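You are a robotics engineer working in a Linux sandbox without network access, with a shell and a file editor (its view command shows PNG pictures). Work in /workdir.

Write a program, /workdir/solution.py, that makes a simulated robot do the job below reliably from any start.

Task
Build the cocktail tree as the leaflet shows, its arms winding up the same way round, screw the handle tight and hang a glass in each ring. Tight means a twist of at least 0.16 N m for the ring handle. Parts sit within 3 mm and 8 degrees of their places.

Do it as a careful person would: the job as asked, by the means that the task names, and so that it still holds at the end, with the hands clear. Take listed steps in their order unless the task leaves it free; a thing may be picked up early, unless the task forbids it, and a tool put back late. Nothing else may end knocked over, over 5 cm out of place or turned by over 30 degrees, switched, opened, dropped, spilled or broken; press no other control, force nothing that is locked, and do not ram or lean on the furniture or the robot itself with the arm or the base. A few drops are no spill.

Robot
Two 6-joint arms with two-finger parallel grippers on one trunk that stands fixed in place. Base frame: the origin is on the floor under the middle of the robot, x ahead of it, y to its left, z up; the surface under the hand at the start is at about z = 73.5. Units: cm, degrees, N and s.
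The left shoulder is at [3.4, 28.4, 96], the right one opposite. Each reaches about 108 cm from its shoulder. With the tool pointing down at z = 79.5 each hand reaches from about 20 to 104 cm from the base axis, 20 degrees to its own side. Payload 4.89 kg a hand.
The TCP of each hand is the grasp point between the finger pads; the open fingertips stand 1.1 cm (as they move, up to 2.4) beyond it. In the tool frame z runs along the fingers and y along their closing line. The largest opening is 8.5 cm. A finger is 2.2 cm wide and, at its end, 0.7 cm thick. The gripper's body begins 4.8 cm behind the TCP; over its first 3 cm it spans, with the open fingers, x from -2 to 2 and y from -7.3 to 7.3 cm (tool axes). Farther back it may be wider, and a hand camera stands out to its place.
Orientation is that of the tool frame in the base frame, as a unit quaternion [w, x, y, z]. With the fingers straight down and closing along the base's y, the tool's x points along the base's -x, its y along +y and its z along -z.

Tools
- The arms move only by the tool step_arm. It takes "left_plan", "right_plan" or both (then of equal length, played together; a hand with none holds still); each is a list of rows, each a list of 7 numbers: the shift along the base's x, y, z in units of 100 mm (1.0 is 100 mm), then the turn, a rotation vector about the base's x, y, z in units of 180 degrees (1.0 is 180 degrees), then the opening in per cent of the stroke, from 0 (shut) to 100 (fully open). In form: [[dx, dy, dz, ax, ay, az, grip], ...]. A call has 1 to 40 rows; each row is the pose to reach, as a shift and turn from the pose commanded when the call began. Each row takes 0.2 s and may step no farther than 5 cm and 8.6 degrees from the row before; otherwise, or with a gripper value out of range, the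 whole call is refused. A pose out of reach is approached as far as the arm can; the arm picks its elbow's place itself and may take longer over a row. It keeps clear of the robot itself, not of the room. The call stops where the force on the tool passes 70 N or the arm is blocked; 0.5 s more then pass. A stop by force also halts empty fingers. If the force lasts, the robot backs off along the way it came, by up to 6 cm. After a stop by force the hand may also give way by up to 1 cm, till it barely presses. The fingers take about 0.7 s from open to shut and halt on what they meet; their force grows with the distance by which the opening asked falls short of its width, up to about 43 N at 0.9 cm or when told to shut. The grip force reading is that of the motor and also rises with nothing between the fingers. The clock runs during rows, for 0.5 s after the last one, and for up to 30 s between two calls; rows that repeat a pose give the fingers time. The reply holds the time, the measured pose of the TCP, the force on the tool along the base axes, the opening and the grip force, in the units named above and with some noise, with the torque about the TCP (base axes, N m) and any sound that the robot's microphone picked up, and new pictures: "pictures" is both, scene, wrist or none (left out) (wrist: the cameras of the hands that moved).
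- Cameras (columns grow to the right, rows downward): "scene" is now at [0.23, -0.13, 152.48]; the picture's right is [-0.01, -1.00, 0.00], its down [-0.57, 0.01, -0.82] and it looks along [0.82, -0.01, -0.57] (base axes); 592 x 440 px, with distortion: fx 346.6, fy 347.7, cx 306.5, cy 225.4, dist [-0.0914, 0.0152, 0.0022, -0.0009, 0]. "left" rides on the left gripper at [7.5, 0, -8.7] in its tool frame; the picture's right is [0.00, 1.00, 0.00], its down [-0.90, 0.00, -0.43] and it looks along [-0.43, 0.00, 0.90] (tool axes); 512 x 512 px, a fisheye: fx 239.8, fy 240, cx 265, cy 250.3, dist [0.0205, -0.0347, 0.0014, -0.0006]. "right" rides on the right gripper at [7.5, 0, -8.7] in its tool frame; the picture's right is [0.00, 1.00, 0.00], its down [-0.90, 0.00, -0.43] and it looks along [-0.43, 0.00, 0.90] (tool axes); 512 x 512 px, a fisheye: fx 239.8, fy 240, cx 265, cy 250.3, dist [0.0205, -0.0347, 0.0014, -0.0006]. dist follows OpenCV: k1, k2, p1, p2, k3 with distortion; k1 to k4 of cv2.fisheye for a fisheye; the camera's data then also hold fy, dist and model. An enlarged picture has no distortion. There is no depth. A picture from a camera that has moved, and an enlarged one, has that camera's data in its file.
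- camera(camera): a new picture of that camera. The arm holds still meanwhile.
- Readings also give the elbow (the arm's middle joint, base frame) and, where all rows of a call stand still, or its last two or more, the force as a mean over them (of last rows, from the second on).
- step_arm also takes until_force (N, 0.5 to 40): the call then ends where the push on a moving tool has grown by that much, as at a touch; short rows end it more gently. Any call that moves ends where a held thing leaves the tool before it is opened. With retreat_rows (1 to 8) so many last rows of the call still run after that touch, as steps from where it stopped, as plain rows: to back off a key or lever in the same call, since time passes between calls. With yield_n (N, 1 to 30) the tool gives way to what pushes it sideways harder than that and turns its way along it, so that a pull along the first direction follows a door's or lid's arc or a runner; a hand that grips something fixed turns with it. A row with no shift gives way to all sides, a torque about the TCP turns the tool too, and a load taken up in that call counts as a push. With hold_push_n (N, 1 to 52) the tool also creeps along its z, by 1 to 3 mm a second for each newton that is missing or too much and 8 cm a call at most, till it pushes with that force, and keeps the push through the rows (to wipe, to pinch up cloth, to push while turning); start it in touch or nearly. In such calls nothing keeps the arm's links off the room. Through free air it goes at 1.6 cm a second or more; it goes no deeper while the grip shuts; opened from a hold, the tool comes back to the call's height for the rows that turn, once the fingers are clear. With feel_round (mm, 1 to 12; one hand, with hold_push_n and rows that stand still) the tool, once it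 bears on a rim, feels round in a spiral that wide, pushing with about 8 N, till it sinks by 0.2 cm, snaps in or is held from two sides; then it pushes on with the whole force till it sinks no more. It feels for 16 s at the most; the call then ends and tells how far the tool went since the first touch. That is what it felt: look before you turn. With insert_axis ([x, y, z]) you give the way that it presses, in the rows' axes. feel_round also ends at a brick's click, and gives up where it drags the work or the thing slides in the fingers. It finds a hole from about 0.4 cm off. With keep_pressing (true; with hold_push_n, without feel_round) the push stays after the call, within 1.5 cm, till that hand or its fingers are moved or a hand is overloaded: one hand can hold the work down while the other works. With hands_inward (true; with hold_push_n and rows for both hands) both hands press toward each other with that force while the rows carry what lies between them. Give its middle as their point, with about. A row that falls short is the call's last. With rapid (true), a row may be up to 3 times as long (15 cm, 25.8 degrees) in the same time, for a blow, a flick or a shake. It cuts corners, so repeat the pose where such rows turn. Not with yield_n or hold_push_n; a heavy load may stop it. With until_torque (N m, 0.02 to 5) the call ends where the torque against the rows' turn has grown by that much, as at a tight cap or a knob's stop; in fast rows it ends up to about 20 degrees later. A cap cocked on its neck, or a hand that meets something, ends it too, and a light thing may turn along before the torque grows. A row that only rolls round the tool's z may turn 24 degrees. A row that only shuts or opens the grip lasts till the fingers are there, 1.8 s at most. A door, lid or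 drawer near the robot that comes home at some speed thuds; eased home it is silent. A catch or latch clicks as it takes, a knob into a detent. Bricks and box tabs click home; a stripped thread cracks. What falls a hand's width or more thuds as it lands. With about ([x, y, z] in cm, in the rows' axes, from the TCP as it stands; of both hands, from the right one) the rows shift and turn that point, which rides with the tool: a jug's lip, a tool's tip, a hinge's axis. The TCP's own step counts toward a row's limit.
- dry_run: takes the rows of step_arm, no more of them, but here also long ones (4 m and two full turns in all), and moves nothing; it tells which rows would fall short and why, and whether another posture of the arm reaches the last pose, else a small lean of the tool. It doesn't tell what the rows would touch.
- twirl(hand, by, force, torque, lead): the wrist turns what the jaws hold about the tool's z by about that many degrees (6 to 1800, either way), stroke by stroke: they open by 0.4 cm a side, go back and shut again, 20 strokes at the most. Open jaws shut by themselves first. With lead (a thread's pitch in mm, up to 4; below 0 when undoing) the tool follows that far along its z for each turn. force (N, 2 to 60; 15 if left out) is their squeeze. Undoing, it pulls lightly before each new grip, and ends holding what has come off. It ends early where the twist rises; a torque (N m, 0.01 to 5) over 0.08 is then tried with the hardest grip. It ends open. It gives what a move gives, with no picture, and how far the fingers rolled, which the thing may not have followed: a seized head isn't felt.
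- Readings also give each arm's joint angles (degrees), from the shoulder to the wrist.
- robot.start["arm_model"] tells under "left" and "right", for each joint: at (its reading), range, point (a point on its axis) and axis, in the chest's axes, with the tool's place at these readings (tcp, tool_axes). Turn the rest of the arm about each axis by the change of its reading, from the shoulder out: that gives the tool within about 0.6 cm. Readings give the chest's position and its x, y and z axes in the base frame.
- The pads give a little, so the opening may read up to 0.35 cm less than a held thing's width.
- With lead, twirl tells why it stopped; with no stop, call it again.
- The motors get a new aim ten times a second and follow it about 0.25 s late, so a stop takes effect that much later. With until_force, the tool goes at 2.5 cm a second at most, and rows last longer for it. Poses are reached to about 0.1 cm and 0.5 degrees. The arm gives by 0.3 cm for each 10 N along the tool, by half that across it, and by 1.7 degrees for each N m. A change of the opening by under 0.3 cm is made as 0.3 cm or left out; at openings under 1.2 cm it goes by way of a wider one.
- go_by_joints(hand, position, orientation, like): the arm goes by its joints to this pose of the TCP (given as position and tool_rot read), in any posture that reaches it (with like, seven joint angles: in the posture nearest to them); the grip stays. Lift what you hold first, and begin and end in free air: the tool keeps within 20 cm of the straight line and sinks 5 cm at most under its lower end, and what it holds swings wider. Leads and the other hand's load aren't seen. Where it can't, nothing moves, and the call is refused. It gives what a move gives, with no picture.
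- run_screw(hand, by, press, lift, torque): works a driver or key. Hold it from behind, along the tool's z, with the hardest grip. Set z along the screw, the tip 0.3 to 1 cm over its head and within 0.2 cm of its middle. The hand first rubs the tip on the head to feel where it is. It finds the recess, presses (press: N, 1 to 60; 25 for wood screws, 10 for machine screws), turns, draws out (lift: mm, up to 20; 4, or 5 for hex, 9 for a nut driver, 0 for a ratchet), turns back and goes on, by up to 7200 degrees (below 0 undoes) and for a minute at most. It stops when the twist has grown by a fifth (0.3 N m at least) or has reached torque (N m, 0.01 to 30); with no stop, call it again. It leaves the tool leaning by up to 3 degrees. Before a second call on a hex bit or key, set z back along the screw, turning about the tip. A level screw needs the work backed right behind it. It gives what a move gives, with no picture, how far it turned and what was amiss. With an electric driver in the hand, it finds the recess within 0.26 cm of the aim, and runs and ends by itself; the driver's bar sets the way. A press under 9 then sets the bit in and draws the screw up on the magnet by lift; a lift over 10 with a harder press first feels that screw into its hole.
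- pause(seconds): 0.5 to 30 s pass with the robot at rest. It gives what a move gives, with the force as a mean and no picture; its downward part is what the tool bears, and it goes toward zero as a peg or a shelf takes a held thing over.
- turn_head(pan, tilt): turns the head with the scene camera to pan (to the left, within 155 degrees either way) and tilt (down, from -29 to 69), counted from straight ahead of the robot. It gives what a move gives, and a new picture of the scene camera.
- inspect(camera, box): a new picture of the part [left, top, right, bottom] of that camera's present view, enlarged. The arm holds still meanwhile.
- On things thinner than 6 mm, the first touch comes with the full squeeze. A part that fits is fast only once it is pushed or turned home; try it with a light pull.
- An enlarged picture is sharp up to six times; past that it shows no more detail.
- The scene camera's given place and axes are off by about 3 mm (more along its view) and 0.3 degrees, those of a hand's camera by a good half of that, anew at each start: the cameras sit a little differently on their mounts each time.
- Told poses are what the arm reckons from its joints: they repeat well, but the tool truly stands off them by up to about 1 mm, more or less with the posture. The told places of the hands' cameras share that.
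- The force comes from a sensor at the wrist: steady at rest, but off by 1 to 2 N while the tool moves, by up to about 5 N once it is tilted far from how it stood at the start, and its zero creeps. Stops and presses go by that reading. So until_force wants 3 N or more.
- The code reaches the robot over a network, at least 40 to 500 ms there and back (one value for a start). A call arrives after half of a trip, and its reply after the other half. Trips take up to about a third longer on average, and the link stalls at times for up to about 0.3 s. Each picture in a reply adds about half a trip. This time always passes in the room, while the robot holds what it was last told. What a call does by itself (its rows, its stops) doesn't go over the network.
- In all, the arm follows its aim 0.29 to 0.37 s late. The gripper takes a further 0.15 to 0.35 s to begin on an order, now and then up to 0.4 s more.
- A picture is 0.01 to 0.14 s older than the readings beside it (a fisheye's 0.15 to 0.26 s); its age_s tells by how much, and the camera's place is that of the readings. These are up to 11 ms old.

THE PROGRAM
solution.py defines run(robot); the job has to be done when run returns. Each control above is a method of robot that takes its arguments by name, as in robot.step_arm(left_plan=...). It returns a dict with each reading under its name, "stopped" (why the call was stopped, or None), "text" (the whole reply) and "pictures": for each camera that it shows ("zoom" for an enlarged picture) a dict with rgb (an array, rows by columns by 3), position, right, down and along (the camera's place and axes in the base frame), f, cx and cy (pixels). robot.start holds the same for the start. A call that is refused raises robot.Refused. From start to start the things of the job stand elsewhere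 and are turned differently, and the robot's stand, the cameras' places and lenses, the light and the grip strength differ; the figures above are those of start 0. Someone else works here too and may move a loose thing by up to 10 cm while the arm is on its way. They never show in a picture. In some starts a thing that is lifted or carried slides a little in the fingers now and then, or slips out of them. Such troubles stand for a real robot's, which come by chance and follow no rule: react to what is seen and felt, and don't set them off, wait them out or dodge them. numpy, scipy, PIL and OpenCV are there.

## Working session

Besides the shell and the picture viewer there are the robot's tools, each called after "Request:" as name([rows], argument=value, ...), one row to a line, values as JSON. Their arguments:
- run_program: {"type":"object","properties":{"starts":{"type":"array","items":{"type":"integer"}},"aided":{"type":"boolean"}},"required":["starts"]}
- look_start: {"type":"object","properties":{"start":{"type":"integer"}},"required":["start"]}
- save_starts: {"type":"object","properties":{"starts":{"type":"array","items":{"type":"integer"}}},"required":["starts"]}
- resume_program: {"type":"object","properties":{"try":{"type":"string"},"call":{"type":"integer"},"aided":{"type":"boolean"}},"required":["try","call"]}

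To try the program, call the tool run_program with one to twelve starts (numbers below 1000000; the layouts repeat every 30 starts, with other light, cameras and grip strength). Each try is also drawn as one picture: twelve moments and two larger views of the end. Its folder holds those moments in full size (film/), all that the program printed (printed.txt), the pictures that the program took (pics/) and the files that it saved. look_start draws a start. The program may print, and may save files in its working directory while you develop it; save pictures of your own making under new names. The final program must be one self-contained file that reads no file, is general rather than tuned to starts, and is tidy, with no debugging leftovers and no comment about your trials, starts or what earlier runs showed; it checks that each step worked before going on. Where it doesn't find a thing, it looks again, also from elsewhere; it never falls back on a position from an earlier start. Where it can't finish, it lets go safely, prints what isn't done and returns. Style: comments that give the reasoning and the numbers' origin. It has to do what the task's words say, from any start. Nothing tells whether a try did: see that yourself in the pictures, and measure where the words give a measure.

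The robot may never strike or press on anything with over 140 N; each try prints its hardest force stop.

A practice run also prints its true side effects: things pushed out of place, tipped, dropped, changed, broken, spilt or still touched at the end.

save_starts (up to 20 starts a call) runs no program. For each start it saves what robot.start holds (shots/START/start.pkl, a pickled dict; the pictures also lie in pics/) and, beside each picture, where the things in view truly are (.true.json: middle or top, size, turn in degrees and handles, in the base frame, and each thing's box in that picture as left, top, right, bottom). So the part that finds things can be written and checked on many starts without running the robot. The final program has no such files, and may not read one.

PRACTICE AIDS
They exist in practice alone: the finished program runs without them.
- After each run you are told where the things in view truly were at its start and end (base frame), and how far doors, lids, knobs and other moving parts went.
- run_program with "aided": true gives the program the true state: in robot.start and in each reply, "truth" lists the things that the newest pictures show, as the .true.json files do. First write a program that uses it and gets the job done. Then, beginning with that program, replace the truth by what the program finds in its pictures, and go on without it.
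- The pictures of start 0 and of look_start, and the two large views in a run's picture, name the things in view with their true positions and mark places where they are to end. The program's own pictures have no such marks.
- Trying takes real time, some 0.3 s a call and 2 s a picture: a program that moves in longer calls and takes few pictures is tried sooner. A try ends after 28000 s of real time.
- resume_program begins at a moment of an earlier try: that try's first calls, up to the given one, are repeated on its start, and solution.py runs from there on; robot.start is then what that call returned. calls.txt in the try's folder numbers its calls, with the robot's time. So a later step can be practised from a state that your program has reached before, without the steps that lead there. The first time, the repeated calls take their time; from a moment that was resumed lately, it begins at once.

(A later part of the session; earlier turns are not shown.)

```bash
cd /workdir && sed -n 381,730p src/4_job.py
```

```text
        kind, hand.load = hand.load.kind, None
        hand.set_opening(kind.width + JAW_GAP)
        hand.go(hand.pose + 0.5 * RISE + np.r_[-(kind.bite + 4) * hand.rot[:, 2], 0, 0, 0])

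    def lower(self, hand, goal, yaw=None, force=TOUCH):
        """Lower the load until it rests on something; returns how far over the goal that is."""
        height = np.inf
        while True:
            hand.move(hand.pose_for(goal, yaw) - 0.5 * RISE, pace=SLOW, until_force=force)
            before, height = height, hand.held.place[2] - goal.place[2]
            # A brush on the way also stops the hand, but only once.
            if height < 0.3 or before - height < 0.15 or not hand.grips:
                return height

    def seats(self, hand, goal, yaw, force, slack):
        """Whether the load goes down to within `slack` of the goal. If not, it is lifted again."""
        over, start = hand.pose, hand.held.place[2]
        height = self.lower(hand, goal, yaw, force)
        if not hand.grips:
            # What slips out once it is well in drops home by itself.
            if start - hand.held.place[2] > 2:
                return True
            raise Setback(f'the {goal.kind.name} is lost on the way down')
        if abs(height) > slack:
            hand.go(over)
        return abs(height) <= slack

    def put_down(self, hand, spot, yaw):
        """Set the load on the mat."""
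        hand.travel(hand.pose_for(spot, yaw) + (spot.kind.bite + HOVER) * RISE, self.room())
        self.lower(hand, spot, yaw)
        self.loose.append(Thing(spot.kind, spot.place, spin(hand.held.yaw)))
        self.release(hand)

    def free_spots(self, kind, thing):
        """Roomy spots on the mat for a kind; first those nearest to the thing."""
        room, places = self.room(thing), tiles(self.on_mat, self.mat, 4)
        for place in places[level_distance(places, thing.place).argsort()]:
            for turn in np.arange(0, kind.period or 1, 60):
                spot = Thing(kind, place, spin(turn))
                if within(self.on_mat, spot) and room.nearest.query(spot.skin)[0].min() > 3.5:
                    yield spot

    def relay(self, thing, suits):
        """Move a thing to a free spot that `suits` accepts. Tells whether there is one."""
        kind = thing.kind
        lift, leans = kind.bite + HOVER, GLASS_LEANS if kind is GLASS else TABLE_LEANS
        if not any(self.holds(thing, leans)):
            return False
        for spot in self.free_spots(kind, thing):
            carry = suits(spot) and self.plan([thing], spot, lift, leans)
            if carry:
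                self.take(carry)
                carry.hand.source = spot, None if kind.period == 360 else carry.give_yaw
                self.put_down(carry.hand, *carry.hand.source)
                return True
        return False

    def stand_up(self, fallen):
        """Right a fallen thing, or else lay it where that can be done. Tells whether there is a way."""
        inside = fallen.kind.inside

        def righting(thing, least_gap=1.0):
            carries = (self.plan([thing], spot, spot.kind.bite + HOVER, (-inside.tilt / 2, inside.tilt / 2))
                       for spot in itertools.islice(self.free_spots(inside.kind, thing), 4))
            return next((carry for carry in carries if carry and carry.gap >= least_gap), None)

        carry = righting(fallen, LEAST_GAP)
        if not carry:
            return self.relay(fallen, righting)
        self.take(carry)
        hand = carry.hand
        hand.load, hand.source = inside.carried(hand.load.place, hand.load.rot), (carry.goal, carry.give_yaw)
        self.put_down(hand, *hand.source)
        self.loose[-1].kind = fallen.kind.standing
        return True

    def make_room(self, thing):
        """Move a neighbour away from a thing, and clear of the tree's arms. Tells whether one can be."""
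        nearest = Room([thing], self.mat, self.area).nearest

        def distance(other):
            return nearest.query(other.skin)[0].min()

        def hinders(other, margin=0.0):
            # The fingers need 4.5 cm beside what they take, and the hand widens upward by 45 degrees.
            return distance(other) < 4.5 + other.kind.height + margin

        def suits(spot):
            from_post = level_distance(spot.place, self.base.place)
            return not hinders(spot, 2) and from_post > ARM_LENGTH + spot.kind.radius + 4

        near = [other for other in self.loose if other is not thing and hinders(other)]
        return any(self.relay(other, suits) for other in sorted(near, key=distance))

    def fetch(self, goal, lift, leans, hands=None, on_post=False):
        """Find a thing of the goal's kind and take it in a grip that can lower it onto the goal."""
        def suits(spot):
            carry = self.plan([spot], goal, lift, leans, hands, on_post)
            return carry and carry.gap > 1

        for _ in range(12):
            self.survey()
            things = [thing for thing in self.loose if thing.kind.standing is goal.kind]
            upright = [thing for thing in things if thing.kind is goal.kind]
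            carry = self.plan(upright, goal, lift, leans, hands, on_post)
            if carry:
                self.take(carry)
                return carry
            # What has fallen or been pushed into a corner comes last, when there is most room.
            if not (any(self.relay(thing, suits) if thing in upright else self.stand_up(thing) for thing in things)
                    or any(map(self.make_room, things))):
                break
        raise Setback(f'there is no {goal.kind.name} that a hand can bring to its place')

    # -- The steps ----------------------------------------------------------------------------

    def draw_base_near(self):
        """Screwing needs the hand upright over the post; bring the base just within that reach."""
        hand = self.screwing_hand = min(self.hands, key=lambda hand: level_distance(self.base.place, hand.shoulder))
        homeward = unit((hand.shoulder - self.base.place) * [1, 1, 0])
        shifts = np.arange(0, 15, 0.1)[:, None] * homeward
        top = grip_poses(Thing(HANDLE, self.base.place + UP * (STUD_TOP + 0.8)), 0, 0)
        # With 2.3 cm of reach to spare there, the hands also get to the far rings.
        shift = shifts[np.argmax(hand.posture(top + np.c_[shifts, 0 * shifts])[0] > 2.3)]

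        def carry_to(goal):
            carry = self.plan([self.base], goal, 1, [STACK_LEAN], [hand], on_post=True)
            if not carry:
                raise Setback('the hand cannot get at the post')
            return carry

        carry = carry_to(self.base.shifted(shift))
        hand.opening = BASE.width + JAW_GAP
        # From here the camera looks straight down on the post.
        view = grip_poses(self.base, carry.take_yaw, STACK_LEAN) + (BASE.bite + HOVER) * RISE
        view[:3] -= 2.5 * heading(carry.take_yaw)
        hand.travel(view, self.room())
        self.find_post(hand, reach=1.5, turn=36)
        # The first arm takes the post's side that is nearest to the robot. Turned square to the robot
        # (by 25 degrees at most), it leaves the two far rings well to the left and right of the post.
        askew = wrap(self.base.yaw - 180, 72)
        self.base.rot = spin(180 + askew)
        goal = Thing(BASE, self.base.place + shift, spin(180 + askew - np.clip(askew, -25, 25)))
        pose = grip_poses(self.base, carry_to(goal).take_yaw, STACK_LEAN)
        hand.travel(pose + (BASE.bite + HOVER) * RISE, self.room())
        self.grip(hand, self.base, pose)
        try:
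            # The arm gives 0.3 cm under the base's kilogram.
            hand.go(pose + RISE, hand.pose_for(goal) + RISE, pace=SLOW)
            self.lower(hand, goal, force=7)
        finally:
            self.base = Thing(BASE, [*hand.held.place[:2], self.mat], goal.rot)
            self.release(hand)

    def bring_over_post(self, hand, part, yaw, nudge):
        """Line the load up just over the stud, by one look at both. Returns its place on the tree."""
        lift = (STUD_TOP + 0.7 - part.place[2]) * RISE
        hand.travel(beside_post(hand.pose_for(self.on_tree(part), yaw) + lift), self.room())
        self.check_load(hand)
        self.find_post(hand)
        goal = self.on_tree(part).shifted(spin(hand.pose[3]) @ nudge)
        hand.go(hand.pose_for(goal, yaw) + lift, pace=SLOW)
        return goal

    def thread(self, part):
        """Put the next part on the post and lead it down to its seat."""
        kind = part.kind
        leans = [lean for lean, most in STACK_LEANS if STUD_TOP - part.place[2] - kind.height < most]
        carry = self.fetch(self.on_tree(part), STUD_TOP + 0.7 - part.place[2], leans, on_post=True)
        hand, yaw = carry.hand, None if kind is ARM else carry.give_yaw
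        for nudge in NUDGES:
            if self.seats(hand, self.bring_over_post(hand, part, yaw, nudge), yaw, force=7, slack=0.3):
                break
        else:
            raise Setback(f'the {kind.name} does not go down the post')
        self.built.append(part)
        self.release(hand)

    def start_handle(self):
        """Stand the handle on the stud and turn it till the thread holds it."""
        part = Thing(HANDLE, UP * STACK_TOP)
        hand = self.fetch(self.on_tree(part), STUD_TOP + 0.7 - STACK_TOP, [0], [self.screwing_hand], True).hand
        # Wound back so far, the wrist has room for three quarters of a turn.
        yaw = hand.posture(grip_poses(self.on_tree(part), 0, 0))[2] + 160
        for nudge in NUDGES:
            goal = self.bring_over_post(hand, part, yaw, nudge)
            over = hand.pose
            # The thread begins about 0.7 cm over the seat, too near to the stud's tip to tell by height.
            if self.seats(hand, goal.shifted(0.7 * UP), yaw, force=5, slack=0.4):
                # The arm gives 0.03 cm a newton: a push of 6 N for the first turn, then a light pull.
                hand.go(hand.pose - 0.2 * RISE)
                for _ in range(2):
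                    hand.roll(-135, 5, about=(hand.held.place - hand.place).tolist())
                hand.go(hand.pose + 0.35 * RISE)
                # A free handle rises with the hand; one that the thread holds keeps the hand down.
                if hand.pose[2] - hand.place[2] > 0.35 / 2:
                    break
                hand.go(hand.pose + RISE, over)
        else:
            raise Setback('the handle does not catch the thread')
        hand.go(hand.pose - 0.2 * RISE)
        self.built.append(Thing(HANDLE, UP * (hand.held.place[2] - self.mat), spin(hand.pose[3] - self.base.yaw)))
        hand.load = None
        hand.set_opening(RING_CLEARED)

    def turn_handle(self, angle, step, torque):
        """One grip and clockwise turn of the handle. Tells whether the twist grew to `torque`."""
        hand, handle = self.screwing_hand, self.on_tree(self.built[-1])
        pose = grip_poses(handle, handle.yaw, 0)
        plane = hand.posture(pose)[2]
        # The ring looks the same after half a turn; this choice leaves the wrist room for the stroke.
        middle = plane + angle / 2 - 20 * (angle < 180)
        pose[3] = middle + wrap(pose[3] - middle, 180)
        if level_distance(hand.place, pose[:3]) > 1:
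            hand.opening = RING_CLEARED
            hand.travel(pose, self.room())
        hand.take_measured_pose()
        hand.go(pose)
        hand.set_opening(0)
        if abs(hand.reading('width') - HANDLE.width) > 0.4:
            hand.set_opening(RING_CLEARED)
            raise Setback('the fingers missed the handle')
        height = hand.place[2]
        stopped = hand.roll(-angle, step, until_torque=torque)
        # The handle draws the hand down with it.
        self.built[-1] = Thing(HANDLE, self.built[-1].place + UP * (hand.place[2] - height),
                               spin(hand.pose[3] - self.base.yaw))
        hand.set_opening(RING_CLEARED)
        return bool(stopped) and 'torque' in stopped

    def steady_base(self, hand):
        """Press the shut fingers on the marble, so that the tree cannot turn with the handle."""
        marble, room = Kind('marble', BASE.solids[:1]), self.room()
        # From under the rings, 5 cm from the post: well inside the base's foot, so it cannot tip.
        poses = np.array([grip_poses(Thing(marble, self.base.place + 5 * heading(yaw)), yaw, lean)
                          for yaw in YAWS for lean in (-42, STACK_LEAN)])
        merit = (np.minimum(hand.clearance(poses + 2 * RISE, room, 0), 1.5)
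                 - 0.005 * np.abs(wrap(poses[:, 3] - bearing(hand.shoulder - self.base.place))))
        pose = poses[merit.argmax()]
        hand.set_opening(0)
        hand.travel(pose + 2 * RISE, room)
        free = hand.reading('wrist_force')[2]
        hand.move(pose - 0.5 * RISE, pace=SLOW, until_force=TOUCH)
        hand.go(hand.pose - 0.35 * RISE)    # the arm gives way to that with about 15 N
        if hand.reading('wrist_force')[2] < free + 5:
            raise Setback('the fingers do not bear on the base')

    def tighten_handle(self):
        helper, = set(self.hands) - {self.screwing_hand}
        try:
            self.steady_base(helper)
            # It has 0.85 cm to go, at 0.08 cm a half turn. A slow stroke confirms that it has seated.
            if not any(self.turn_handle(180, 6, SEATING_TWIST) and self.turn_handle(60, 2, FINAL_TWIST)
                       for _ in range(16)):
                raise Setback('the handle does not come tight')
        finally:
            helper.go(helper.pose + 2.5 * RISE)
        self.screwing_hand.take_measured_pose()
        self.clear_hands()
        self.find_tree(reach=2)

    def hang_glass(self, arm):
        """Pass a glass's foot through the arm's ring and lower it till its bowl rests there."""
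        ring = self.on_tree(Thing(RING, arm.world(ARM_RING.centre)))
        drop, lift = UP * (RING_HEIGHT - GLASS_DROP), GLASS_DROP + 1.5
        carry = self.fetch(Thing(GLASS, ring.place + drop), lift, GLASS_LEANS)
        hand, yaw = carry.hand, carry.give_yaw
        for nudge in NUDGES:
            hand.travel(hand.pose_for(Thing(GLASS, ring.place + drop), yaw) + lift * RISE, self.room())
            self.check_load(hand)
            ring, _ = hand.measure(ring, 1.2, rise=0.2)
            if ring.score < 0.4:
                raise Setback('the ring is not where it was')
            goal = Thing(GLASS, ring.place + drop + spin(yaw) @ nudge)
            hand.go(hand.pose_for(goal, yaw) + lift * RISE, pace=SLOW)
            if self.seats(hand, goal, yaw, TOUCH, slack=0.6):
                break
        else:
            raise Setback('the glass does not go into its ring')
        self.built.append(goal.seen_from(self.base.place, self.base.rot))
        self.release(hand)
        if hand.measure(goal, 0.7, rise=0.3, tilt=5)[0].score < 0.25:
            self.built.pop()
            raise Setback('the glass does not hang in its ring')

    # -- The whole ----------------------------------------------------------------------------

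    def clear_hands(self):
        """Put back what a hand still holds, and bring both to rest."""
        for hand in self.hands:
            if hand.load:
                hand.set_opening(hand.opening)    # time for emptied fingers to shut
            if hand.load and not hand.grips:
                print(f'the {hand.load.kind.name} has slipped out of the fingers')
                self.loose.append(hand.source[0])    # the best guess until the next look
                self.release(hand)
            if hand.load:
                self.put_down(hand, *hand.source)
            if np.abs(hand.pose - hand.rest).max() > 1:
                self.rest(hand)

    def attempt(self, step, *arguments):
        """Whether a step gets done. After a setback the hands are cleared and it is begun anew."""
        for count in range(ATTEMPTS):
            try:
                if count and self.base:
                    self.clear_hands()
                    self.find_tree(reach=10)
                    self.survey()
                step(*arguments)
                return True
            except (Setback, self.robot.Refused) as setback:
                print(f'setback: {setback}')
        return False

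    def let_go(self):
        """Stand what is still held on whatever is under it, and draw back."""
        for hand in self.hands:
            if hand.load:
                hand.move(hand.pose - RISE * (hand.held.place[2] - TABLE), pace=SLOW, until_force=TOUCH)
                self.release(hand)
        self.clear_hands()

    def build(self):
        parts = stack_places()
        steps = [('find the kit', self.get_bearings)]
        steps += [(f'check the {hand.side} camera', self.calibrate, hand) for hand in self.hands]
        steps += [('bring the base within reach', self.draw_base_near)]
        steps += [(f'put on a {part.kind.name}', self.thread, part) for part in parts]
        steps += [('start the handle', self.start_handle), ('tighten the handle', self.tighten_handle)]
        # From the lowest ring up, so that no glass stands over the ring being filled.
        steps += [('hang a glass', self.hang_glass, part) for part in parts if part.kind is ARM]
        steps += [('clear the hands', self.clear_hands)]
        while steps and self.attempt(*steps[0][1:]):
            steps.pop(0)
        if steps:
            if not self.attempt(self.clear_hands):
                self.attempt(self.let_go)
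            print('not done:', '; '.join(step[0] for step in steps))
        else:
            print('the tree is built, its handle is tight and all five glasses hang')


def run(robot):
    Job(robot).build()
```

```bash
cd /workdir && for s in 57 58 59 60 61 62; do echo == $s; grep -n -i "torque\|twist" runs/036_start$s/log.txt | tail -3 | cut -c1-260; done; ls runs/036_start58 | grep -v "^ck_\|^ov_"
```

```text
== 57
295:  c311 SCREW -180 -> [ 83.48  10.57 102.39  28.6    0.11  -0.  ] F[-0.5 -0.2  0.5] T[ 0.08 -0.1  -0.2 ] stopped in row 6 (left hand): the torque grew by the amount asked; the
299:  c315 SCREW -60 -> [ 83.52  10.59 102.37 -20.15  -0.17   0.  ] F[-0.4  1.1  0.5] T[ 0.05 -0.13 -0.25] stopped in row 26 (left hand): the torque grew by the amount asked; th
== 58
321:  c336 SCREW -180 -> [ 83.34  10.63 102.46  28.24   0.25   0.  ] F[-0.5  0.6  0.1] T[-0.01 -0.1  -0.2 ] stopped in row 6 (left hand): the torque grew by the amount asked; the
325:  c340 SCREW -60 -> [ 83.34  10.65 102.57  20.51  -0.21   0.  ] F[-0.2  0.6  0. ] T[ 0.07 -0.07 -0.27] stopped in row 5 (left hand): the torque grew by the amount asked; the
== 59
295:  c312 SCREW -180 -> [ 83.44  10.76 102.28   7.91   0.22  -0.  ] F[0.3 0.1 0.1] T[ 0.08  0.   -0.16] stopped in row 9 (left hand): the torque grew by the amount asked; the
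299:  c316 SCREW -60 -> [ 83.45  10.78 102.36   1.38  -0.12  -0.  ] F[ 0.5 -0.5  0.2] T[ 0.14  0.05 -0.23] stopped in row 4 (left hand): the torque grew by the amount asked; the
== 60
294:  c312 SCREW -180 -> [ 83.37  10.82 102.27  11.71   0.1   -0.  ] F[0.5 0.5 0.1] T[-0.08  0.09 -0.11] stopped in row 9 (left hand): the torque grew by the amount asked; the
298:  c316 SCREW -60 -> [ 83.35  10.91 102.28  -4.81  -0.11  -0.  ] F[-0.8  1.   0.3] T[-0.29  0.07 -0.21] stopped in row 10 (left hand): the torque grew by the amount asked; th
== 61
324:  c342 SCREW -180 -> [ 83.55  10.63 102.27  -2.75   0.11   0.  ] F[0.6 0.1 0.8] T[-0.01 -0.04 -0.04] stopped in row 11 (left hand): the torque grew by the amount asked; th
328:  c346 SCREW -60 -> [ 83.56  10.6  102.27 -29.66   0.08   0.  ] F[-0.6  0.  -0.1] T[ 0.   -0.11 -0.08] stopped in row 16 (left hand): the torque grew by the amount asked; th
== 62
295:  c310 SCREW -180 -> [ 83.39  10.7  102.24  24.96  -0.09   0.  ] F[-0.5 -0.2 -0.6] T[ 0.02 -0.12 -0.2 ] stopped in row 6 (left hand): the torque grew by the amount asked; the
299:  c314 SCREW -60 -> [ 83.38  10.7  102.21   9.52  -0.24  -0.  ] F[-0.3  0.3  0.6] T[ 0.   -0.01 -0.19] stopped in row 9 (left hand): the torque grew by the amount asked; the
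calls.txt
film
film.png
log.txt
pics
printed.txt
solution.py
```

```bash
cd /workdir && for s in 57 60 61 62; do echo == $s; grep -n "SCREW" runs/036_start$s/log.txt | cut -c1-150; done
```

```text
== 57
247:  c254 SCREW -135 -> [ 83.47  10.49 102.88  12.52  -0.11   0.  ] F[-3.9  1.5  2.3] T[ 0.16 -0.01  0.02] 
248:  c255 SCREW -135 -> [  83.51   10.7   102.82 -122.36   -0.2     0.  ] F[ 4.5 -0.5  1.3] T[-0.04 -0.2   0.02] 
259:  c266 SCREW -180 -> [  83.61   10.68  102.96 -122.1    -0.41   -0.  ] F[ 2.1  2.9 -0.2] T[ 0.08 -0.31  0.02] 
263:  c271 SCREW -180 -> [  83.54   10.66  102.87 -122.      0.      0.  ] F[2.8 2.  0.3] T[ 0.13 -0.25  0.02] 
267:  c276 SCREW -180 -> [  83.59   10.65  102.8  -122.     -0.3     0.  ] F[-0.2  2.   0.1] T[ 0.07 -0.12  0.02] 
271:  c281 SCREW -180 -> [  83.57   10.69  102.68 -121.85   -0.31   -0.  ] F[2.1 2.3 0.3] T[ 0.04 -0.32  0.03] 
275:  c286 SCREW -180 -> [  83.54   10.62  102.65 -121.85    0.      0.  ] F[ 4.2 -0.8  0.2] T[ 0.15 -0.05  0.02] 
279:  c291 SCREW -180 -> [  83.53   10.65  102.53 -121.69   -0.06   -0.  ] F[2.1 2.7 0.2] T[ 0.04 -0.3   0.02] 
283:  c296 SCREW -180 -> [  83.54   10.67  102.52 -121.59   -0.1     0.  ] F[ 0.5  2.1 -0.2] T[ 0.08 -0.34  0.02] 
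287:  c301 SCREW -180 -> [  83.54   10.69  102.41 -121.43   -0.06   -0.  ] F[ 2.8  0.9 -0.2] T[ 0.13 -0.09  0.03] 
291:  c306 SCREW -180 -> [  83.53   10.67  102.39 -121.43   -0.14    0.  ] F[2.9 1.4 0.2] T[ 0.14 -0.09  0.1 ] 
295:  c311 SCREW -180 -> [ 83.48  10.57 102.39  28.6    0.11  -0.  ] F[-0.5 -0.2  0.5] T[ 0.08 -0.1  -0.2 ] stopped in row 6 (left hand): the torque g
299:  c315 SCREW -60 -> [ 83.52  10.59 102.37 -20.15  -0.17   0.  ] F[-0.4  1.1  0.5] T[ 0.05 -0.13 -0.25] stopped in row 26 (left hand): the torque g
== 60
246:  c255 SCREW -135 -> [ 83.46  10.84 102.94  12.63  -0.37  -0.  ] F[-0.3 -3.3  1.8] T[0.   0.03 0.03] 
247:  c256 SCREW -135 -> [  83.43   10.73  102.9  -122.26    0.15   -0.  ] F[-3.7 -1.2  1.8] T[-0.13  0.04  0.05] 
258:  c267 SCREW -180 -> [  83.29   10.7   102.83 -122.26    0.26   -0.  ] F[-1.  -3.3  0.1] T[-0.08  0.08  0.02] 
262:  c272 SCREW -180 -> [  83.34   10.77  102.76 -122.1    -0.1     0.  ] F[ 0.4 -2.5  0.1] T[-0.04  0.27  0.02] 
266:  c277 SCREW -180 -> [  83.35   10.75  102.61 -122.51    0.      0.  ] F[-2.4 -1.7  0.1] T[-0.03 -0.02  0.06] 
270:  c282 SCREW -180 -> [  83.31   10.7   102.62 -122.87    0.3    -0.  ] F[-1.2 -2.5  0.4] T[-0.2   0.01  0.05] 
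274:  c287 SCREW -180 -> [  83.39   10.79  102.6  -123.03    0.16    0.  ] F[-2.9 -1.4 -0.1] T[-0.12 -0.11  0.05] 
278:  c292 SCREW -180 -> [  83.33   10.73  102.46 -123.18    0.2    -0.  ] F[-2.3 -2.9  0.3] T[-0.36 -0.14  0.03] 
282:  c297 SCREW -180 -> [  83.36   10.74  102.39 -123.18    0.15   -0.  ] F[-2.5 -1.6 -0.1] T[-0.07 -0.11  0.05] 
286:  c302 SCREW -180 -> [  83.34   10.78  102.35 -123.44    0.2    -0.  ] F[ 2.  -2.3  0.4] T[-0.04  0.02  0.04] 
290:  c307 SCREW -180 -> [  83.35   10.81  102.38 -123.18   -0.15    0.  ] F[ 2.  -2.9  0.3] T[0.04 0.05 0.12] 
294:  c312 SCREW -180 -> [ 83.37  10.82 102.27  11.71   0.1   -0.  ] F[0.5 0.5 0.1] T[-0.08  0.09 -0.11] stopped in row 9 (left hand): the torque grew
298:  c316 SCREW -60 -> [ 83.35  10.91 102.28  -4.81  -0.11  -0.  ] F[-0.8  1.   0.3] T[-0.29  0.07 -0.21] stopped in row 10 (left hand): the torque g
== 61
264:  c273 SCREW -135 -> [ 83.51  10.58 103.34  11.93  -0.23   0.  ] F[-1.4  2.3 -0.3] T[0.04 0.07 0.02] 
265:  c274 SCREW -135 -> [  83.46   10.69  103.35 -123.03   -0.05   -0.  ] F[2.5 0.7 0.2] T[-0.01 -0.1  -0.01] 
276:  c285 SCREW -135 -> [ 83.49  10.64 102.86  12.29  -0.1    0.  ] F[-2.   2.7  3. ] T[-0.04 -0.03  0.07] 
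277:  c286 SCREW -135 -> [  83.49   10.64  102.8  -122.87    0.1    -0.  ] F[ 3.7 -0.1  1.4] T[ 0.   -0.05  0.05] 
288:  c297 SCREW -180 -> [  83.46   10.6   102.76 -122.77    0.21    0.  ] F[-2.3 -2.6  1. ] T[ 0.02 -0.01  0.05] 
292:  c302 SCREW -180 -> [  83.47   10.59  102.67 -122.77   -0.21   -0.  ] F[ 1.3 -2.3  0.3] T[-0.04  0.01  0.03] 
296:  c307 SCREW -180 -> [  83.47   10.61  102.65 -122.67   -0.1     0.  ] F[ 0.6 -0.3 -0.8] T[0.12 0.07 0.02] 
300:  c312 SCREW -180 -> [  83.49   10.65  102.63 -122.67   -0.16   -0.  ] F[ 1.1 -0.2  0.6] T[0.02 0.01 0.04] 
304:  c317 SCREW -180 -> [  83.49   10.6   102.58 -122.77   -0.15    0.  ] F[-3.8  1.1  0.2] T[-0.08 -0.05  0.02] 
308:  c322 SCREW -180 -> [  83.5    10.64  102.49 -123.13    0.2    -0.  ] F[-2.  -2.4  0. ] T[-0.05  0.    0.04] 
312:  c327 SCREW -180 -> [  83.52   10.64  102.49 -123.03   -0.16   -0.  ] F[ 0.9 -0.1  0.1] T[ 0.01 -0.04  0.03] 
316:  c332 SCREW -180 -> [  83.47   10.61  102.36 -123.03   -0.05    0.  ] F[-0.3  0.4 -1.8] T[-0.05 -0.01  0.03] 
320:  c337 SCREW -180 -> [  83.51   10.65  102.31 -123.03   -0.3     0.  ] F[ 0.6 -0.1  0.6] T[ 0.   -0.09  0.12] 
324:  c342 SCREW -180 -> [ 83.55  10.63 102.27  -2.75   0.11   0.  ] F[0.6 0.1 0.8] T[-0.01 -0.04 -0.04] stopped in row 11 (left hand): the torque gre
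328:  c346 SCREW -60 -> [ 83.56  10.6  102.27 -29.66   0.08   0.  ] F[-0.6  0.  -0.1] T[ 0.   -0.11 -0.08] stopped in row 16 (left hand): the torque g
== 62
247:  c253 SCREW -135 -> [ 83.43  10.66 102.85  12.63  -0.13  -0.  ] F[ 1.  -4.   1.3] T[0.04 0.05 0.03] 
248:  c254 SCREW -135 -> [  83.34   10.59  102.78 -122.77    0.15   -0.  ] F[-4.3  0.   1.7] T[ 0.   -0.12  0.03] 
259:  c265 SCREW -180 -> [  83.27   10.56  102.83 -122.87    0.3    -0.  ] F[-1.6 -4.   0.5] T[0.01 0.01 0.03] 
263:  c270 SCREW -180 -> [  83.28   10.56  102.7  -123.13    0.15   -0.  ] F[-2.5 -2.5 -0.6] T[ 0.01 -0.06  0.03] 
267:  c275 SCREW -180 -> [  83.3    10.57  102.7  -123.28    0.19   -0.  ] F[-1.9 -2.9 -0.2] T[-0.13  0.06  0.05] 
271:  c280 SCREW -180 -> [  83.3    10.59  102.57 -123.38    0.2    -0.  ] F[-3.3 -3.3 -0.8] T[-0.26 -0.16  0.04] 
275:  c285 SCREW -180 -> [  83.32   10.61  102.48 -123.38   -0.05   -0.  ] F[-2.4 -1.3 -0.1] T[-0.05 -0.02  0.03] 
279:  c290 SCREW -180 -> [  83.3    10.61  102.46 -123.28    0.4    -0.  ] F[ 0.9 -2.5  0.4] T[0.   0.27 0.03] 
283:  c295 SCREW -180 -> [  83.32   10.61  102.42 -123.18   -0.26    0.  ] F[-1.9 -2.5 -0.3] T[ 0.09 -0.02  0.04] 
287:  c300 SCREW -180 -> [  83.3    10.61  102.3  -123.28    0.36    0.  ] F[-2.2 -2.4 -0.1] T[0.06 0.   0.04] 
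291:  c305 SCREW -180 -> [  83.36   10.65  102.27 -123.03    0.09   -0.  ] F[-2.4  0.1  0.1] T[0.   0.06 0.11] 
295:  c310 SCREW -180 -> [ 83.39  10.7  102.24  24.96  -0.09   0.  ] F[-0.5 -0.2 -0.6] T[ 0.02 -0.12 -0.2 ] stopped in row 6 (left hand): the torque g
299:  c314 SCREW -60 -> [ 83.38  10.7  102.21   9.52  -0.24  -0.  ] F[-0.3  0.3  0.6] T[ 0.   -0.01 -0.19] stopped in row 9 (left hand): the torque gr
```

View /workdir/runs/036_start61/film.png

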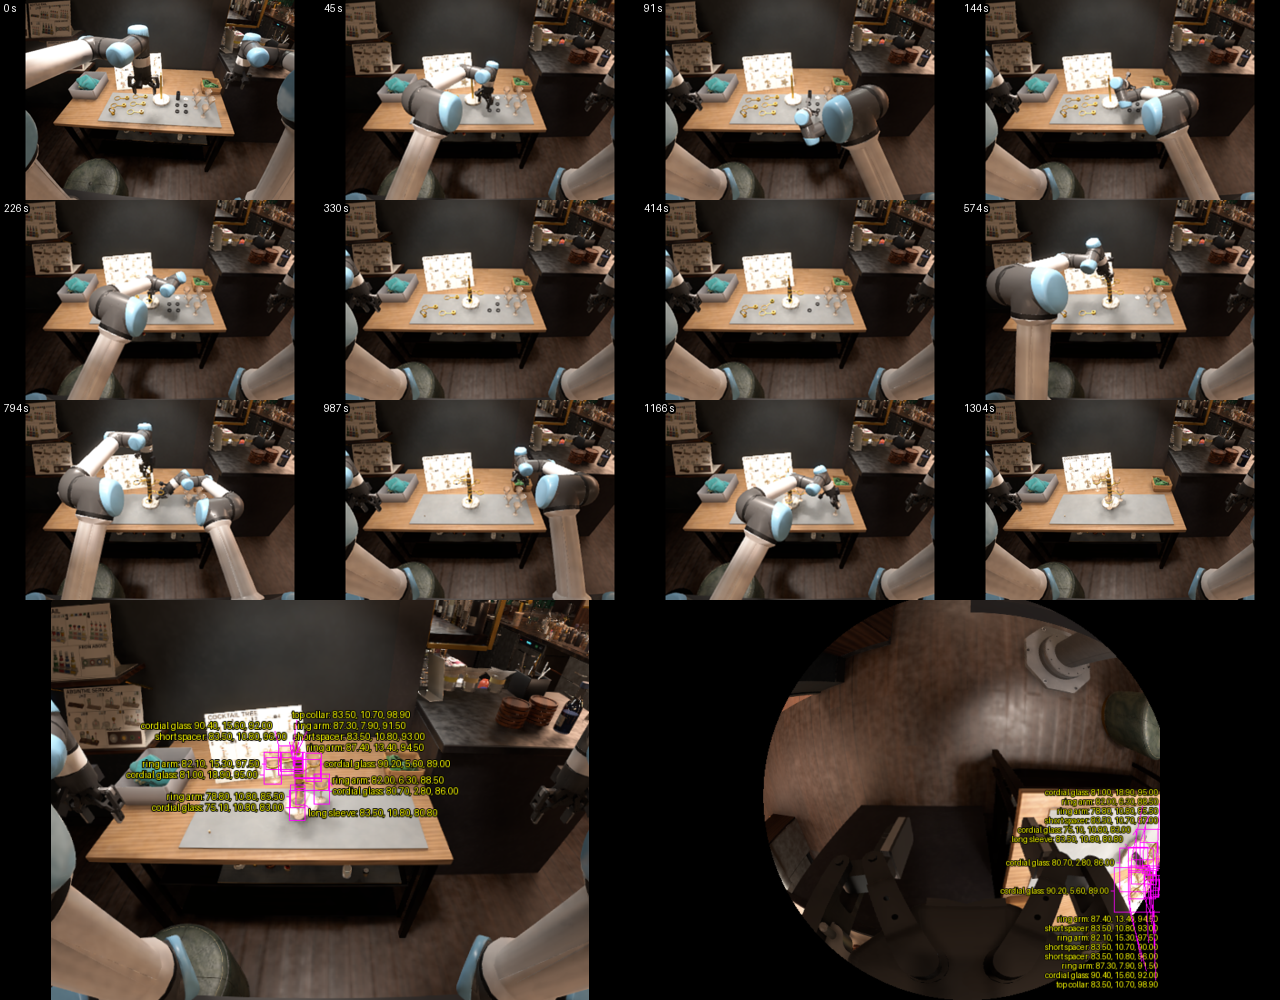

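```bash
cd /workdir && for s in 57 58 59 60 61 62; do echo == $s; n=$(grep -n "SCREW -60" runs/036_start$s/log.txt | tail -1 | cut -d: -f1); sed -n "$((n-6)),$((n+1))p" runs/036_start$s/log.txt | cut -c1-170; done; sed -n 1,80p dev_hook.py
```

```text
== 57
  c309 l [ 83.46  10.54 102.39  58.57   0.     0.  ] n26  e[ 0.01 -0.09  0.04] F[-0.7 -0.9  0.2] T[ 0.14 -0.1  -0.01] w6.87/0 
  c310 l [ 83.46  10.54 102.39  58.57   0.     0.  ] n2  e[0.05 0.01 0.01] F[ 0.4 -1.   0.9] T[ 0.1  -0.16 -0.02] w2.60/40 
  c311 SCREW -180 -> [ 83.48  10.57 102.39  28.6    0.11  -0.  ] F[-0.5 -0.2  0.5] T[ 0.08 -0.1  -0.2 ] stopped in row 6 (left hand): the torque grew by the amount asked;
  c312 l [ 83.48  10.57 102.39  28.6    0.11  -0.  ] n2  e[0. 0. 0.] F[-0.7 -0.7  0.4] T[ 0.09 -0.09 -0.01] w6.80/0 
  c313 l [ 83.46  10.54 102.38  28.6    0.    -0.  ] n1  e[0.02 0.03 0.01] F[-0.7 -0.8  0.4] T[ 0.1  -0.09 -0.01] w6.80/0 
  c314 l [ 83.46  10.54 102.38  28.6    0.    -0.  ] n2  e[0.01 0.03 0.01] F[-0.5 -0.6  0.4] T[ 0.14 -0.03  0.  ] w2.60/41 
  c315 SCREW -60 -> [ 83.52  10.59 102.37 -20.15  -0.17   0.  ] F[-0.4  1.1  0.5] T[ 0.05 -0.13 -0.25] stopped in row 26 (left hand): the torque grew by the amount asked;
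  c316 l [ 83.52  10.59 102.37 -20.15  -0.17   0.  ] n2  e[0.   0.   0.01] F[-0.9 -0.2  0.3] T[ 0.03 -0.14 -0.02] w6.76/0 
== 58
  c334 l [ 83.33  10.61 102.53  56.72   0.     0.  ] n26  e[ 0.02 -0.07  0.01] F[-0.4  0.2 -1. ] T[ 0.01 -0.06 -0.01] w6.80/0 
  c335 l [ 83.33  10.61 102.53  56.72   0.     0.  ] n2  e[ 0.04 -0.01 -0.06] F[ 0.7  0.7 -0.4] T[0.01 0.05 0.01] w2.60/43 
  c336 SCREW -180 -> [ 83.34  10.63 102.46  28.24   0.25   0.  ] F[-0.5  0.6  0.1] T[-0.01 -0.1  -0.2 ] stopped in row 6 (left hand): the torque grew by the amount asked;
  c337 l [ 83.34  10.63 102.46  28.24   0.25   0.  ] n2  e[ 0.   -0.01  0.01] F[-0.4  0.4 -0.6] T[-0.02 -0.05 -0.02] w6.88/0 
  c338 l [ 83.33  10.61 102.52  28.24   0.    -0.  ] n1  e[ 0.01  0.01 -0.05] F[-0.4  0.2 -0.3] T[ 0.   -0.05 -0.02] w6.88/0 
  c339 l [ 83.33  10.61 102.52  28.24   0.    -0.  ] n2  e[0.02 0.03 0.05] F[-0.3  0.4  1.4] T[ 0.05 -0.07 -0.02] w2.60/42 
  c340 SCREW -60 -> [ 83.34  10.65 102.57  20.51  -0.21   0.  ] F[-0.2  0.6  0. ] T[ 0.07 -0.07 -0.27] stopped in row 5 (left hand): the torque grew by the amount asked; 
  c341 l [ 83.34  10.65 102.57  20.51  -0.21   0.  ] n2  e[ 0.   -0.01  0.  ] F[-0.7  0.1 -0.4] T[ 0.01 -0.11 -0.03] w6.88/0 
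== 59
  c310 l [ 83.44  10.77 102.36  56.82   0.     0.  ] n26  e[-0.05  0.02  0.04] F[ 0.5 -0.7  0. ] T[0.13 0.05 0.01] w6.84/0 
  c311 l [ 83.44  10.77 102.36  56.82   0.     0.  ] n2  e[ 0.08  0.01 -0.09] F[ 0.5 -0.2  0.2] T[ 0.06 -0.08  0.04] w2.59/23 
  c312 SCREW -180 -> [ 83.44  10.76 102.28   7.91   0.22  -0.  ] F[0.3 0.1 0.1] T[ 0.08  0.   -0.16] stopped in row 9 (left hand): the torque grew by the amount asked; th
  c313 l [ 83.44  10.76 102.28   7.91   0.22  -0.  ] n2  e[0.01 0.   0.  ] F[ 0.  -0.3  0.4] T[ 0.08 -0.02  0.02] w6.77/0 
  c314 l [ 83.44  10.77 102.37   7.91   0.    -0.  ] n1  e[0.01 0.   0.02] F[ 0.2 -0.5  0.1] T[0.12 0.02 0.02] w6.77/0 
  c315 l [ 83.44  10.77 102.37   7.91   0.    -0.  ] n2  e[ 0.01  0.01 -0.01] F[-0.2  0.1  0.7] T[ 0.1  -0.02  0.02] w2.56/23 
  c316 SCREW -60 -> [ 83.45  10.78 102.36   1.38  -0.12  -0.  ] F[ 0.5 -0.5  0.2] T[ 0.14  0.05 -0.23] stopped in row 4 (left hand): the torque grew by the amount asked; 
  c317 l [ 83.45  10.78 102.36   1.38  -0.12  -0.  ] n2  e[0. 0. 0.] F[ 0.4 -0.5  0.3] T[0.11 0.05 0.01] w6.88/0 
== 60
  c310 l [ 83.4   10.88 102.29  56.82   0.     0.  ] n26  e[ 0.07 -0.02  0.  ] F[-0.8  0.8  0.3] T[-0.12 -0.09  0.02] w6.80/0 
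  c311 l [ 83.4   10.88 102.29  56.82   0.     0.  ] n2  e[-0.02 -0.03 -0.01] F[-1.3  2.2  0.3] T[-0.17 -0.01  0.02] w2.60/42 
  c312 SCREW -180 -> [ 83.37  10.82 102.27  11.71   0.1   -0.  ] F[0.5 0.5 0.1] T[-0.08  0.09 -0.11] stopped in row 9 (left hand): the torque grew by the amount asked; th
  c313 l [ 83.37  10.82 102.27  11.71   0.1   -0.  ] n2  e[0. 0. 0.] F[0.4 0.6 0. ] T[-0.08  0.08  0.01] w6.85/0 
  c314 l [ 83.4   10.88 102.28  11.71   0.    -0.  ] n1  e[-0.03 -0.06 -0.01] F[0.8 0.3 0.2] T[-0.03  0.13  0.02] w6.85/0 
  c315 l [ 83.4   10.88 102.28  11.71   0.    -0.  ] n2  e[ 0.05 -0.02  0.  ] F[-0.4 -1.6  1.4] T[-0.17 -0.06  0.01] w2.56/42 
  c316 SCREW -60 -> [ 83.35  10.91 102.28  -4.81  -0.11  -0.  ] F[-0.8  1.   0.3] T[-0.29  0.07 -0.21] stopped in row 10 (left hand): the torque grew by the amount asked;
  c317 l [ 83.35  10.91 102.28  -4.81  -0.11  -0.  ] n2  e[ 0.01  0.   -0.01] F[0.1 1.1 0.7] T[-0.17  0.06  0.  ] w6.80/0 
== 61
  c340 l [ 83.5   10.64 102.3   56.97   0.     0.  ] n26  e[ 0.04 -0.02  0.06] F[-1.  -0.1  0.5] T[ 0.02 -0.18  0.03] w6.76/0 
  c341 l [ 83.5   10.64 102.3   56.97   0.     0.  ] n2  e[ 0.01 -0.01 -0.04] F[-0.2  0.3  0.4] T[ 0.05 -0.05  0.04] w2.58/24 
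  c342 SCREW -180 -> [ 83.55  10.63 102.27  -2.75   0.11   0.  ] F[0.6 0.1 0.8] T[-0.01 -0.04 -0.04] stopped in row 11 (left hand): the torque grew by the amount asked; t
  c343 l [ 83.55  10.63 102.27  -2.75   0.11   0.  ] n2  e[-0.01 -0.01  0.  ] F[-0.2  0.1  0.9] T[-0.02 -0.04  0.03] w6.84/0 
  c344 l [ 83.5   10.64 102.31  -2.75   0.    -0.  ] n1  e[ 0.04 -0.02 -0.04] F[-0.1 -0.1  0.7] T[ 0.   -0.03  0.03] w6.84/0 
  c345 l [ 83.5   10.64 102.31  -2.75   0.    -0.  ] n2  e[ 0.04 -0.01 -0.04] F[0.  0.3 0.9] T[-0.11  0.03  0.04] w2.55/24 
  c346 SCREW -60 -> [ 83.56  10.6  102.27 -29.66   0.08   0.  ] F[-0.6  0.  -0.1] T[ 0.   -0.11 -0.08] stopped in row 16 (left hand): the torque grew by the amount asked;
  c347 l [ 83.56  10.6  102.27 -29.66   0.08   0.  ] n2  e[0. 0. 0.] F[-0.3 -0.1 -0.5] T[ 0.02 -0.06  0.  ] w6.80/0 
== 62
  c308 l [ 83.39  10.72 102.22  56.97   0.    -0.  ] n26  e[0.01 0.03 0.01] F[ 0.  -0.1 -0.7] T[ 0.03  0.   -0.01] w6.83/0 
  c309 l [ 83.39  10.72 102.22  56.97   0.    -0.  ] n2  e[-0.01  0.    0.03] F[-0.3 -0.4  0.9] T[ 0.09 -0.03 -0.01] w2.61/37 
  c310 SCREW -180 -> [ 83.39  10.7  102.24  24.96  -0.09   0.  ] F[-0.5 -0.2 -0.6] T[ 0.02 -0.12 -0.2 ] stopped in row 6 (left hand): the torque grew by the amount asked;
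  c311 l [ 83.39  10.7  102.24  24.96  -0.09   0.  ] n2  e[-0.01  0.    0.  ] F[-0.2  0.2 -0.4] T[-0.03 -0.04 -0.01] w6.77/0 
  c312 l [ 83.39  10.72 102.21  24.96   0.     0.  ] n1  e[-0.01 -0.02  0.04] F[-0.4 -0.1 -0.6] T[ 0.02 -0.07  0.  ] w6.77/0 
  c313 l [ 83.39  10.72 102.21  24.96   0.     0.  ] n2  e[-0.01 -0.01  0.  ] F[-0.5 -0.7 -0.5] T[-0.06 -0.08  0.01] w2.61/37 
  c314 SCREW -60 -> [ 83.38  10.7  102.21   9.52  -0.24  -0.  ] F[-0.3  0.3  0.6] T[ 0.   -0.01 -0.19] stopped in row 9 (left hand): the torque grew by the amount asked; 
  c315 l [ 83.38  10.7  102.21   9.52  -0.24  -0.  ] n2  e[ 0.   -0.01 -0.01] F[ 0.4 -0.2  0. ] T[ 0.03  0.05 -0.01] w6.83/0 
# ======== DEV HOOK ========
import time as _time, pickle as _pickle, base64 as _b64, traceback as _tb, sys as _sys
np.set_printoptions(precision=2, suppress=True, linewidth=220)
_D = dict(calls=0, truth=[], n=0, t0=_time.time(), clock=0, job=None)
_KINDS = {k.name: k for k in (BASE, POST_END, SLEEVE, SPACER, ARM, COLLAR, HANDLE, GLASS, RING, PEG)}
class _Proxy:
    def __init__(s, r): s._r = r; s.start = r.start; s.Refused = r.Refused
    def __getattr__(s, name):
        f = getattr(s._r, name)
        def g(**kw):
            r = f(**kw); _D['calls'] += 1; _D['clock'] = r.get('clock', _D['clock'])
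            if r.get('truth'): _D['truth'] = r['truth']
            snd = [l[:120] for l in r.get('text', '').split('\n') if any(w in l.lower() for w in ('sound', 'heard', 'thud', 'crack', 'click', 'microphone'))]
            if snd: print('      SOUND', snd)
            if name not in ('step_arm', 'inspect', 'turn_head', 'pause'): print('   ', name, {k: v for k, v in kw.items()}, '->', r['text'][:400].replace('\n', ' | '))
            return r
        return g
_play = Hand.play
def _play2(self, poses, **o):
    r = _play(self, poses, **o)
    err = self.place - poses[-1][:3]
    print('  c%d %s %s n%d %s e%s F%s T%s w%.2f/%.0f %s' % (_D['calls'], self.side[0], poses[-1], len(poses), o or '', err, self.reading('wrist_force'), self.reading('wrist_torque'), self.reading('width'), self.reading('grasp_force'), (r or '').replace('the force on the tool changed by as much as was asked','FORCE').replace('the commanded pose now lies','')[:100]))
    return r
Hand.play = _play2
_roll = Hand.roll
def _roll2(self, angle, step, **o):
    r = _roll(self, angle, step, **o)
    print('  c%d SCREW %d -> %s F%s T%s %s' % (_D['calls'], angle, self.pose, self.reading('wrist_force'), self.reading('wrist_torque'), (r or '')[:70]))
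    return r
Hand.roll = _roll2
def _truth_err(t):
    name = {'glass': 'cordial glass'}.get(t.kind.name, t.kind.name); best = ''
    c = []
    for x in _D['truth']:
        if isinstance(x, dict) and x.get('name') == name and 'centre' in x: c.append(t.middle - np.array(x['centre']))
    return min(c, key=np.linalg.norm) if c else ''
def _overlay(pic, things, tag):
    im = np.ascontiguousarray(pic.rgb[..., ::-1]).copy()
    for t in things:
        pts, _ = t.outline(pic.eye, max(0.05, 6 / pic.scale(t.middle)), [o for o in pic.others if o is not t])
        for u in pic.project(pts): cv2.circle(im, (int(u[0] * 8), int(u[1] * 8)), 6, (0, 0, 255), -1, cv2.LINE_AA, 3)
    cv2.putText(im, tag, (5, 18), 0, 0.55, (255, 255, 0), 2, cv2.LINE_AA)
    cv2.imwrite('ov_%03d.jpg' % _D['calls'], im, [1, 88])
_locate = locate
def locate(picture, thing, *a, **k):
    t = _locate(picture, thing, *a, **k)
    print('  c%d SEE %s %s yaw %.1f tilt %.1f score %.2f moved %s %.1f truth-err %s' % (_D['calls'], t.kind.name, t.place, t.yaw, t.tilt, t.score, t.place - thing.place, wrap(t.yaw - thing.yaw), _truth_err(t)))
    _overlay(picture, [t], 'c%d %s %.2f' % (_D['calls'], t.kind.name, t.score))
    return t
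_find_tree = Job.find_tree
def _find_tree2(self, reach):
    t0 = _time.time(); global refine; r0 = refine
    def r(pics, t, *a):
        s = r0(pics, t, *a); print('  c%d SEE tree %s yaw %.1f score %.2f was %s %.1f %.1fs' % (_D['calls'], s.place, s.yaw, s.score, self.base.place, self.base.yaw, _time.time() - t0)); _overlay(pics[0], [s], 'c%d tree' % _D['calls']); return s
    refine = r
    try: _find_tree(self, reach)
    finally: refine = r0
Job.find_tree = _find_tree2
_check = Job.check_load
def _check2(self, hand):
    a = hand.load; _check(self, hand); b = hand.load
    print('      LOAD %s shift %s turn %s held %s err %s' % (b.kind.name, b.place - a.place, np.degrees(Rotation.from_matrix(b.rot @ a.rot.T).as_rotvec()), hand.held.place, _truth_err(hand.held)))
Job.check_load = _check2
_survey = Job.survey
def _survey2(self, *a, **k):
    t0 = _time.time(); old = list(self.loose); _survey(self, *a, **k)
    same = [t for t in self.loose if any(o.kind is t.kind and level_distance(o.place, t.place) < 1 for o in old)]
    print('  c%d STOCK %.1fs kept %d (min %.2f) new:' % (_D['calls'], _time.time() - t0, len(same), min([t.score for t in same] + [1])), ' '.join('%s%s(%.1f,%.1f,%.0f|%.2f)' % ('F' * isinstance(t.kind, Fallen), t.kind.name.split()[-1][:3], *t.place[:2], t.yaw, t.score) for t in self.loose if t not in same))
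Job.survey = _survey2
_upset = find_upset
def find_upset(picture, thing, h):
    t = _upset(picture, thing, h)
    print('  c%d UPSET %s %s dir %.0f tilt %.1f w %.2f score %.2f' % (_D['calls'], t.kind.name, t.place, t.yaw, getattr(t.kind, 'inside', t).tilt, t.kind.width, t.score))
    _overlay(picture, [t], 'c%d upset %.2f' % (_D['calls'], t.score))
    return t
_take = Job.take
def _take2(self, c):
    print('      TAKE %s %s %s -> %s %s lean %.0f bank %.0f yaw %.0f->%.0f gap %.1f' % (c.hand.side, c.thing.kind.name, c.thing.place, c.goal.kind.name, c.goal.place, c.lean, c.guise.tilt, c.take_yaw, c.give_yaw, c.gap))
    _take(self, c)
Job.take = _take2
```

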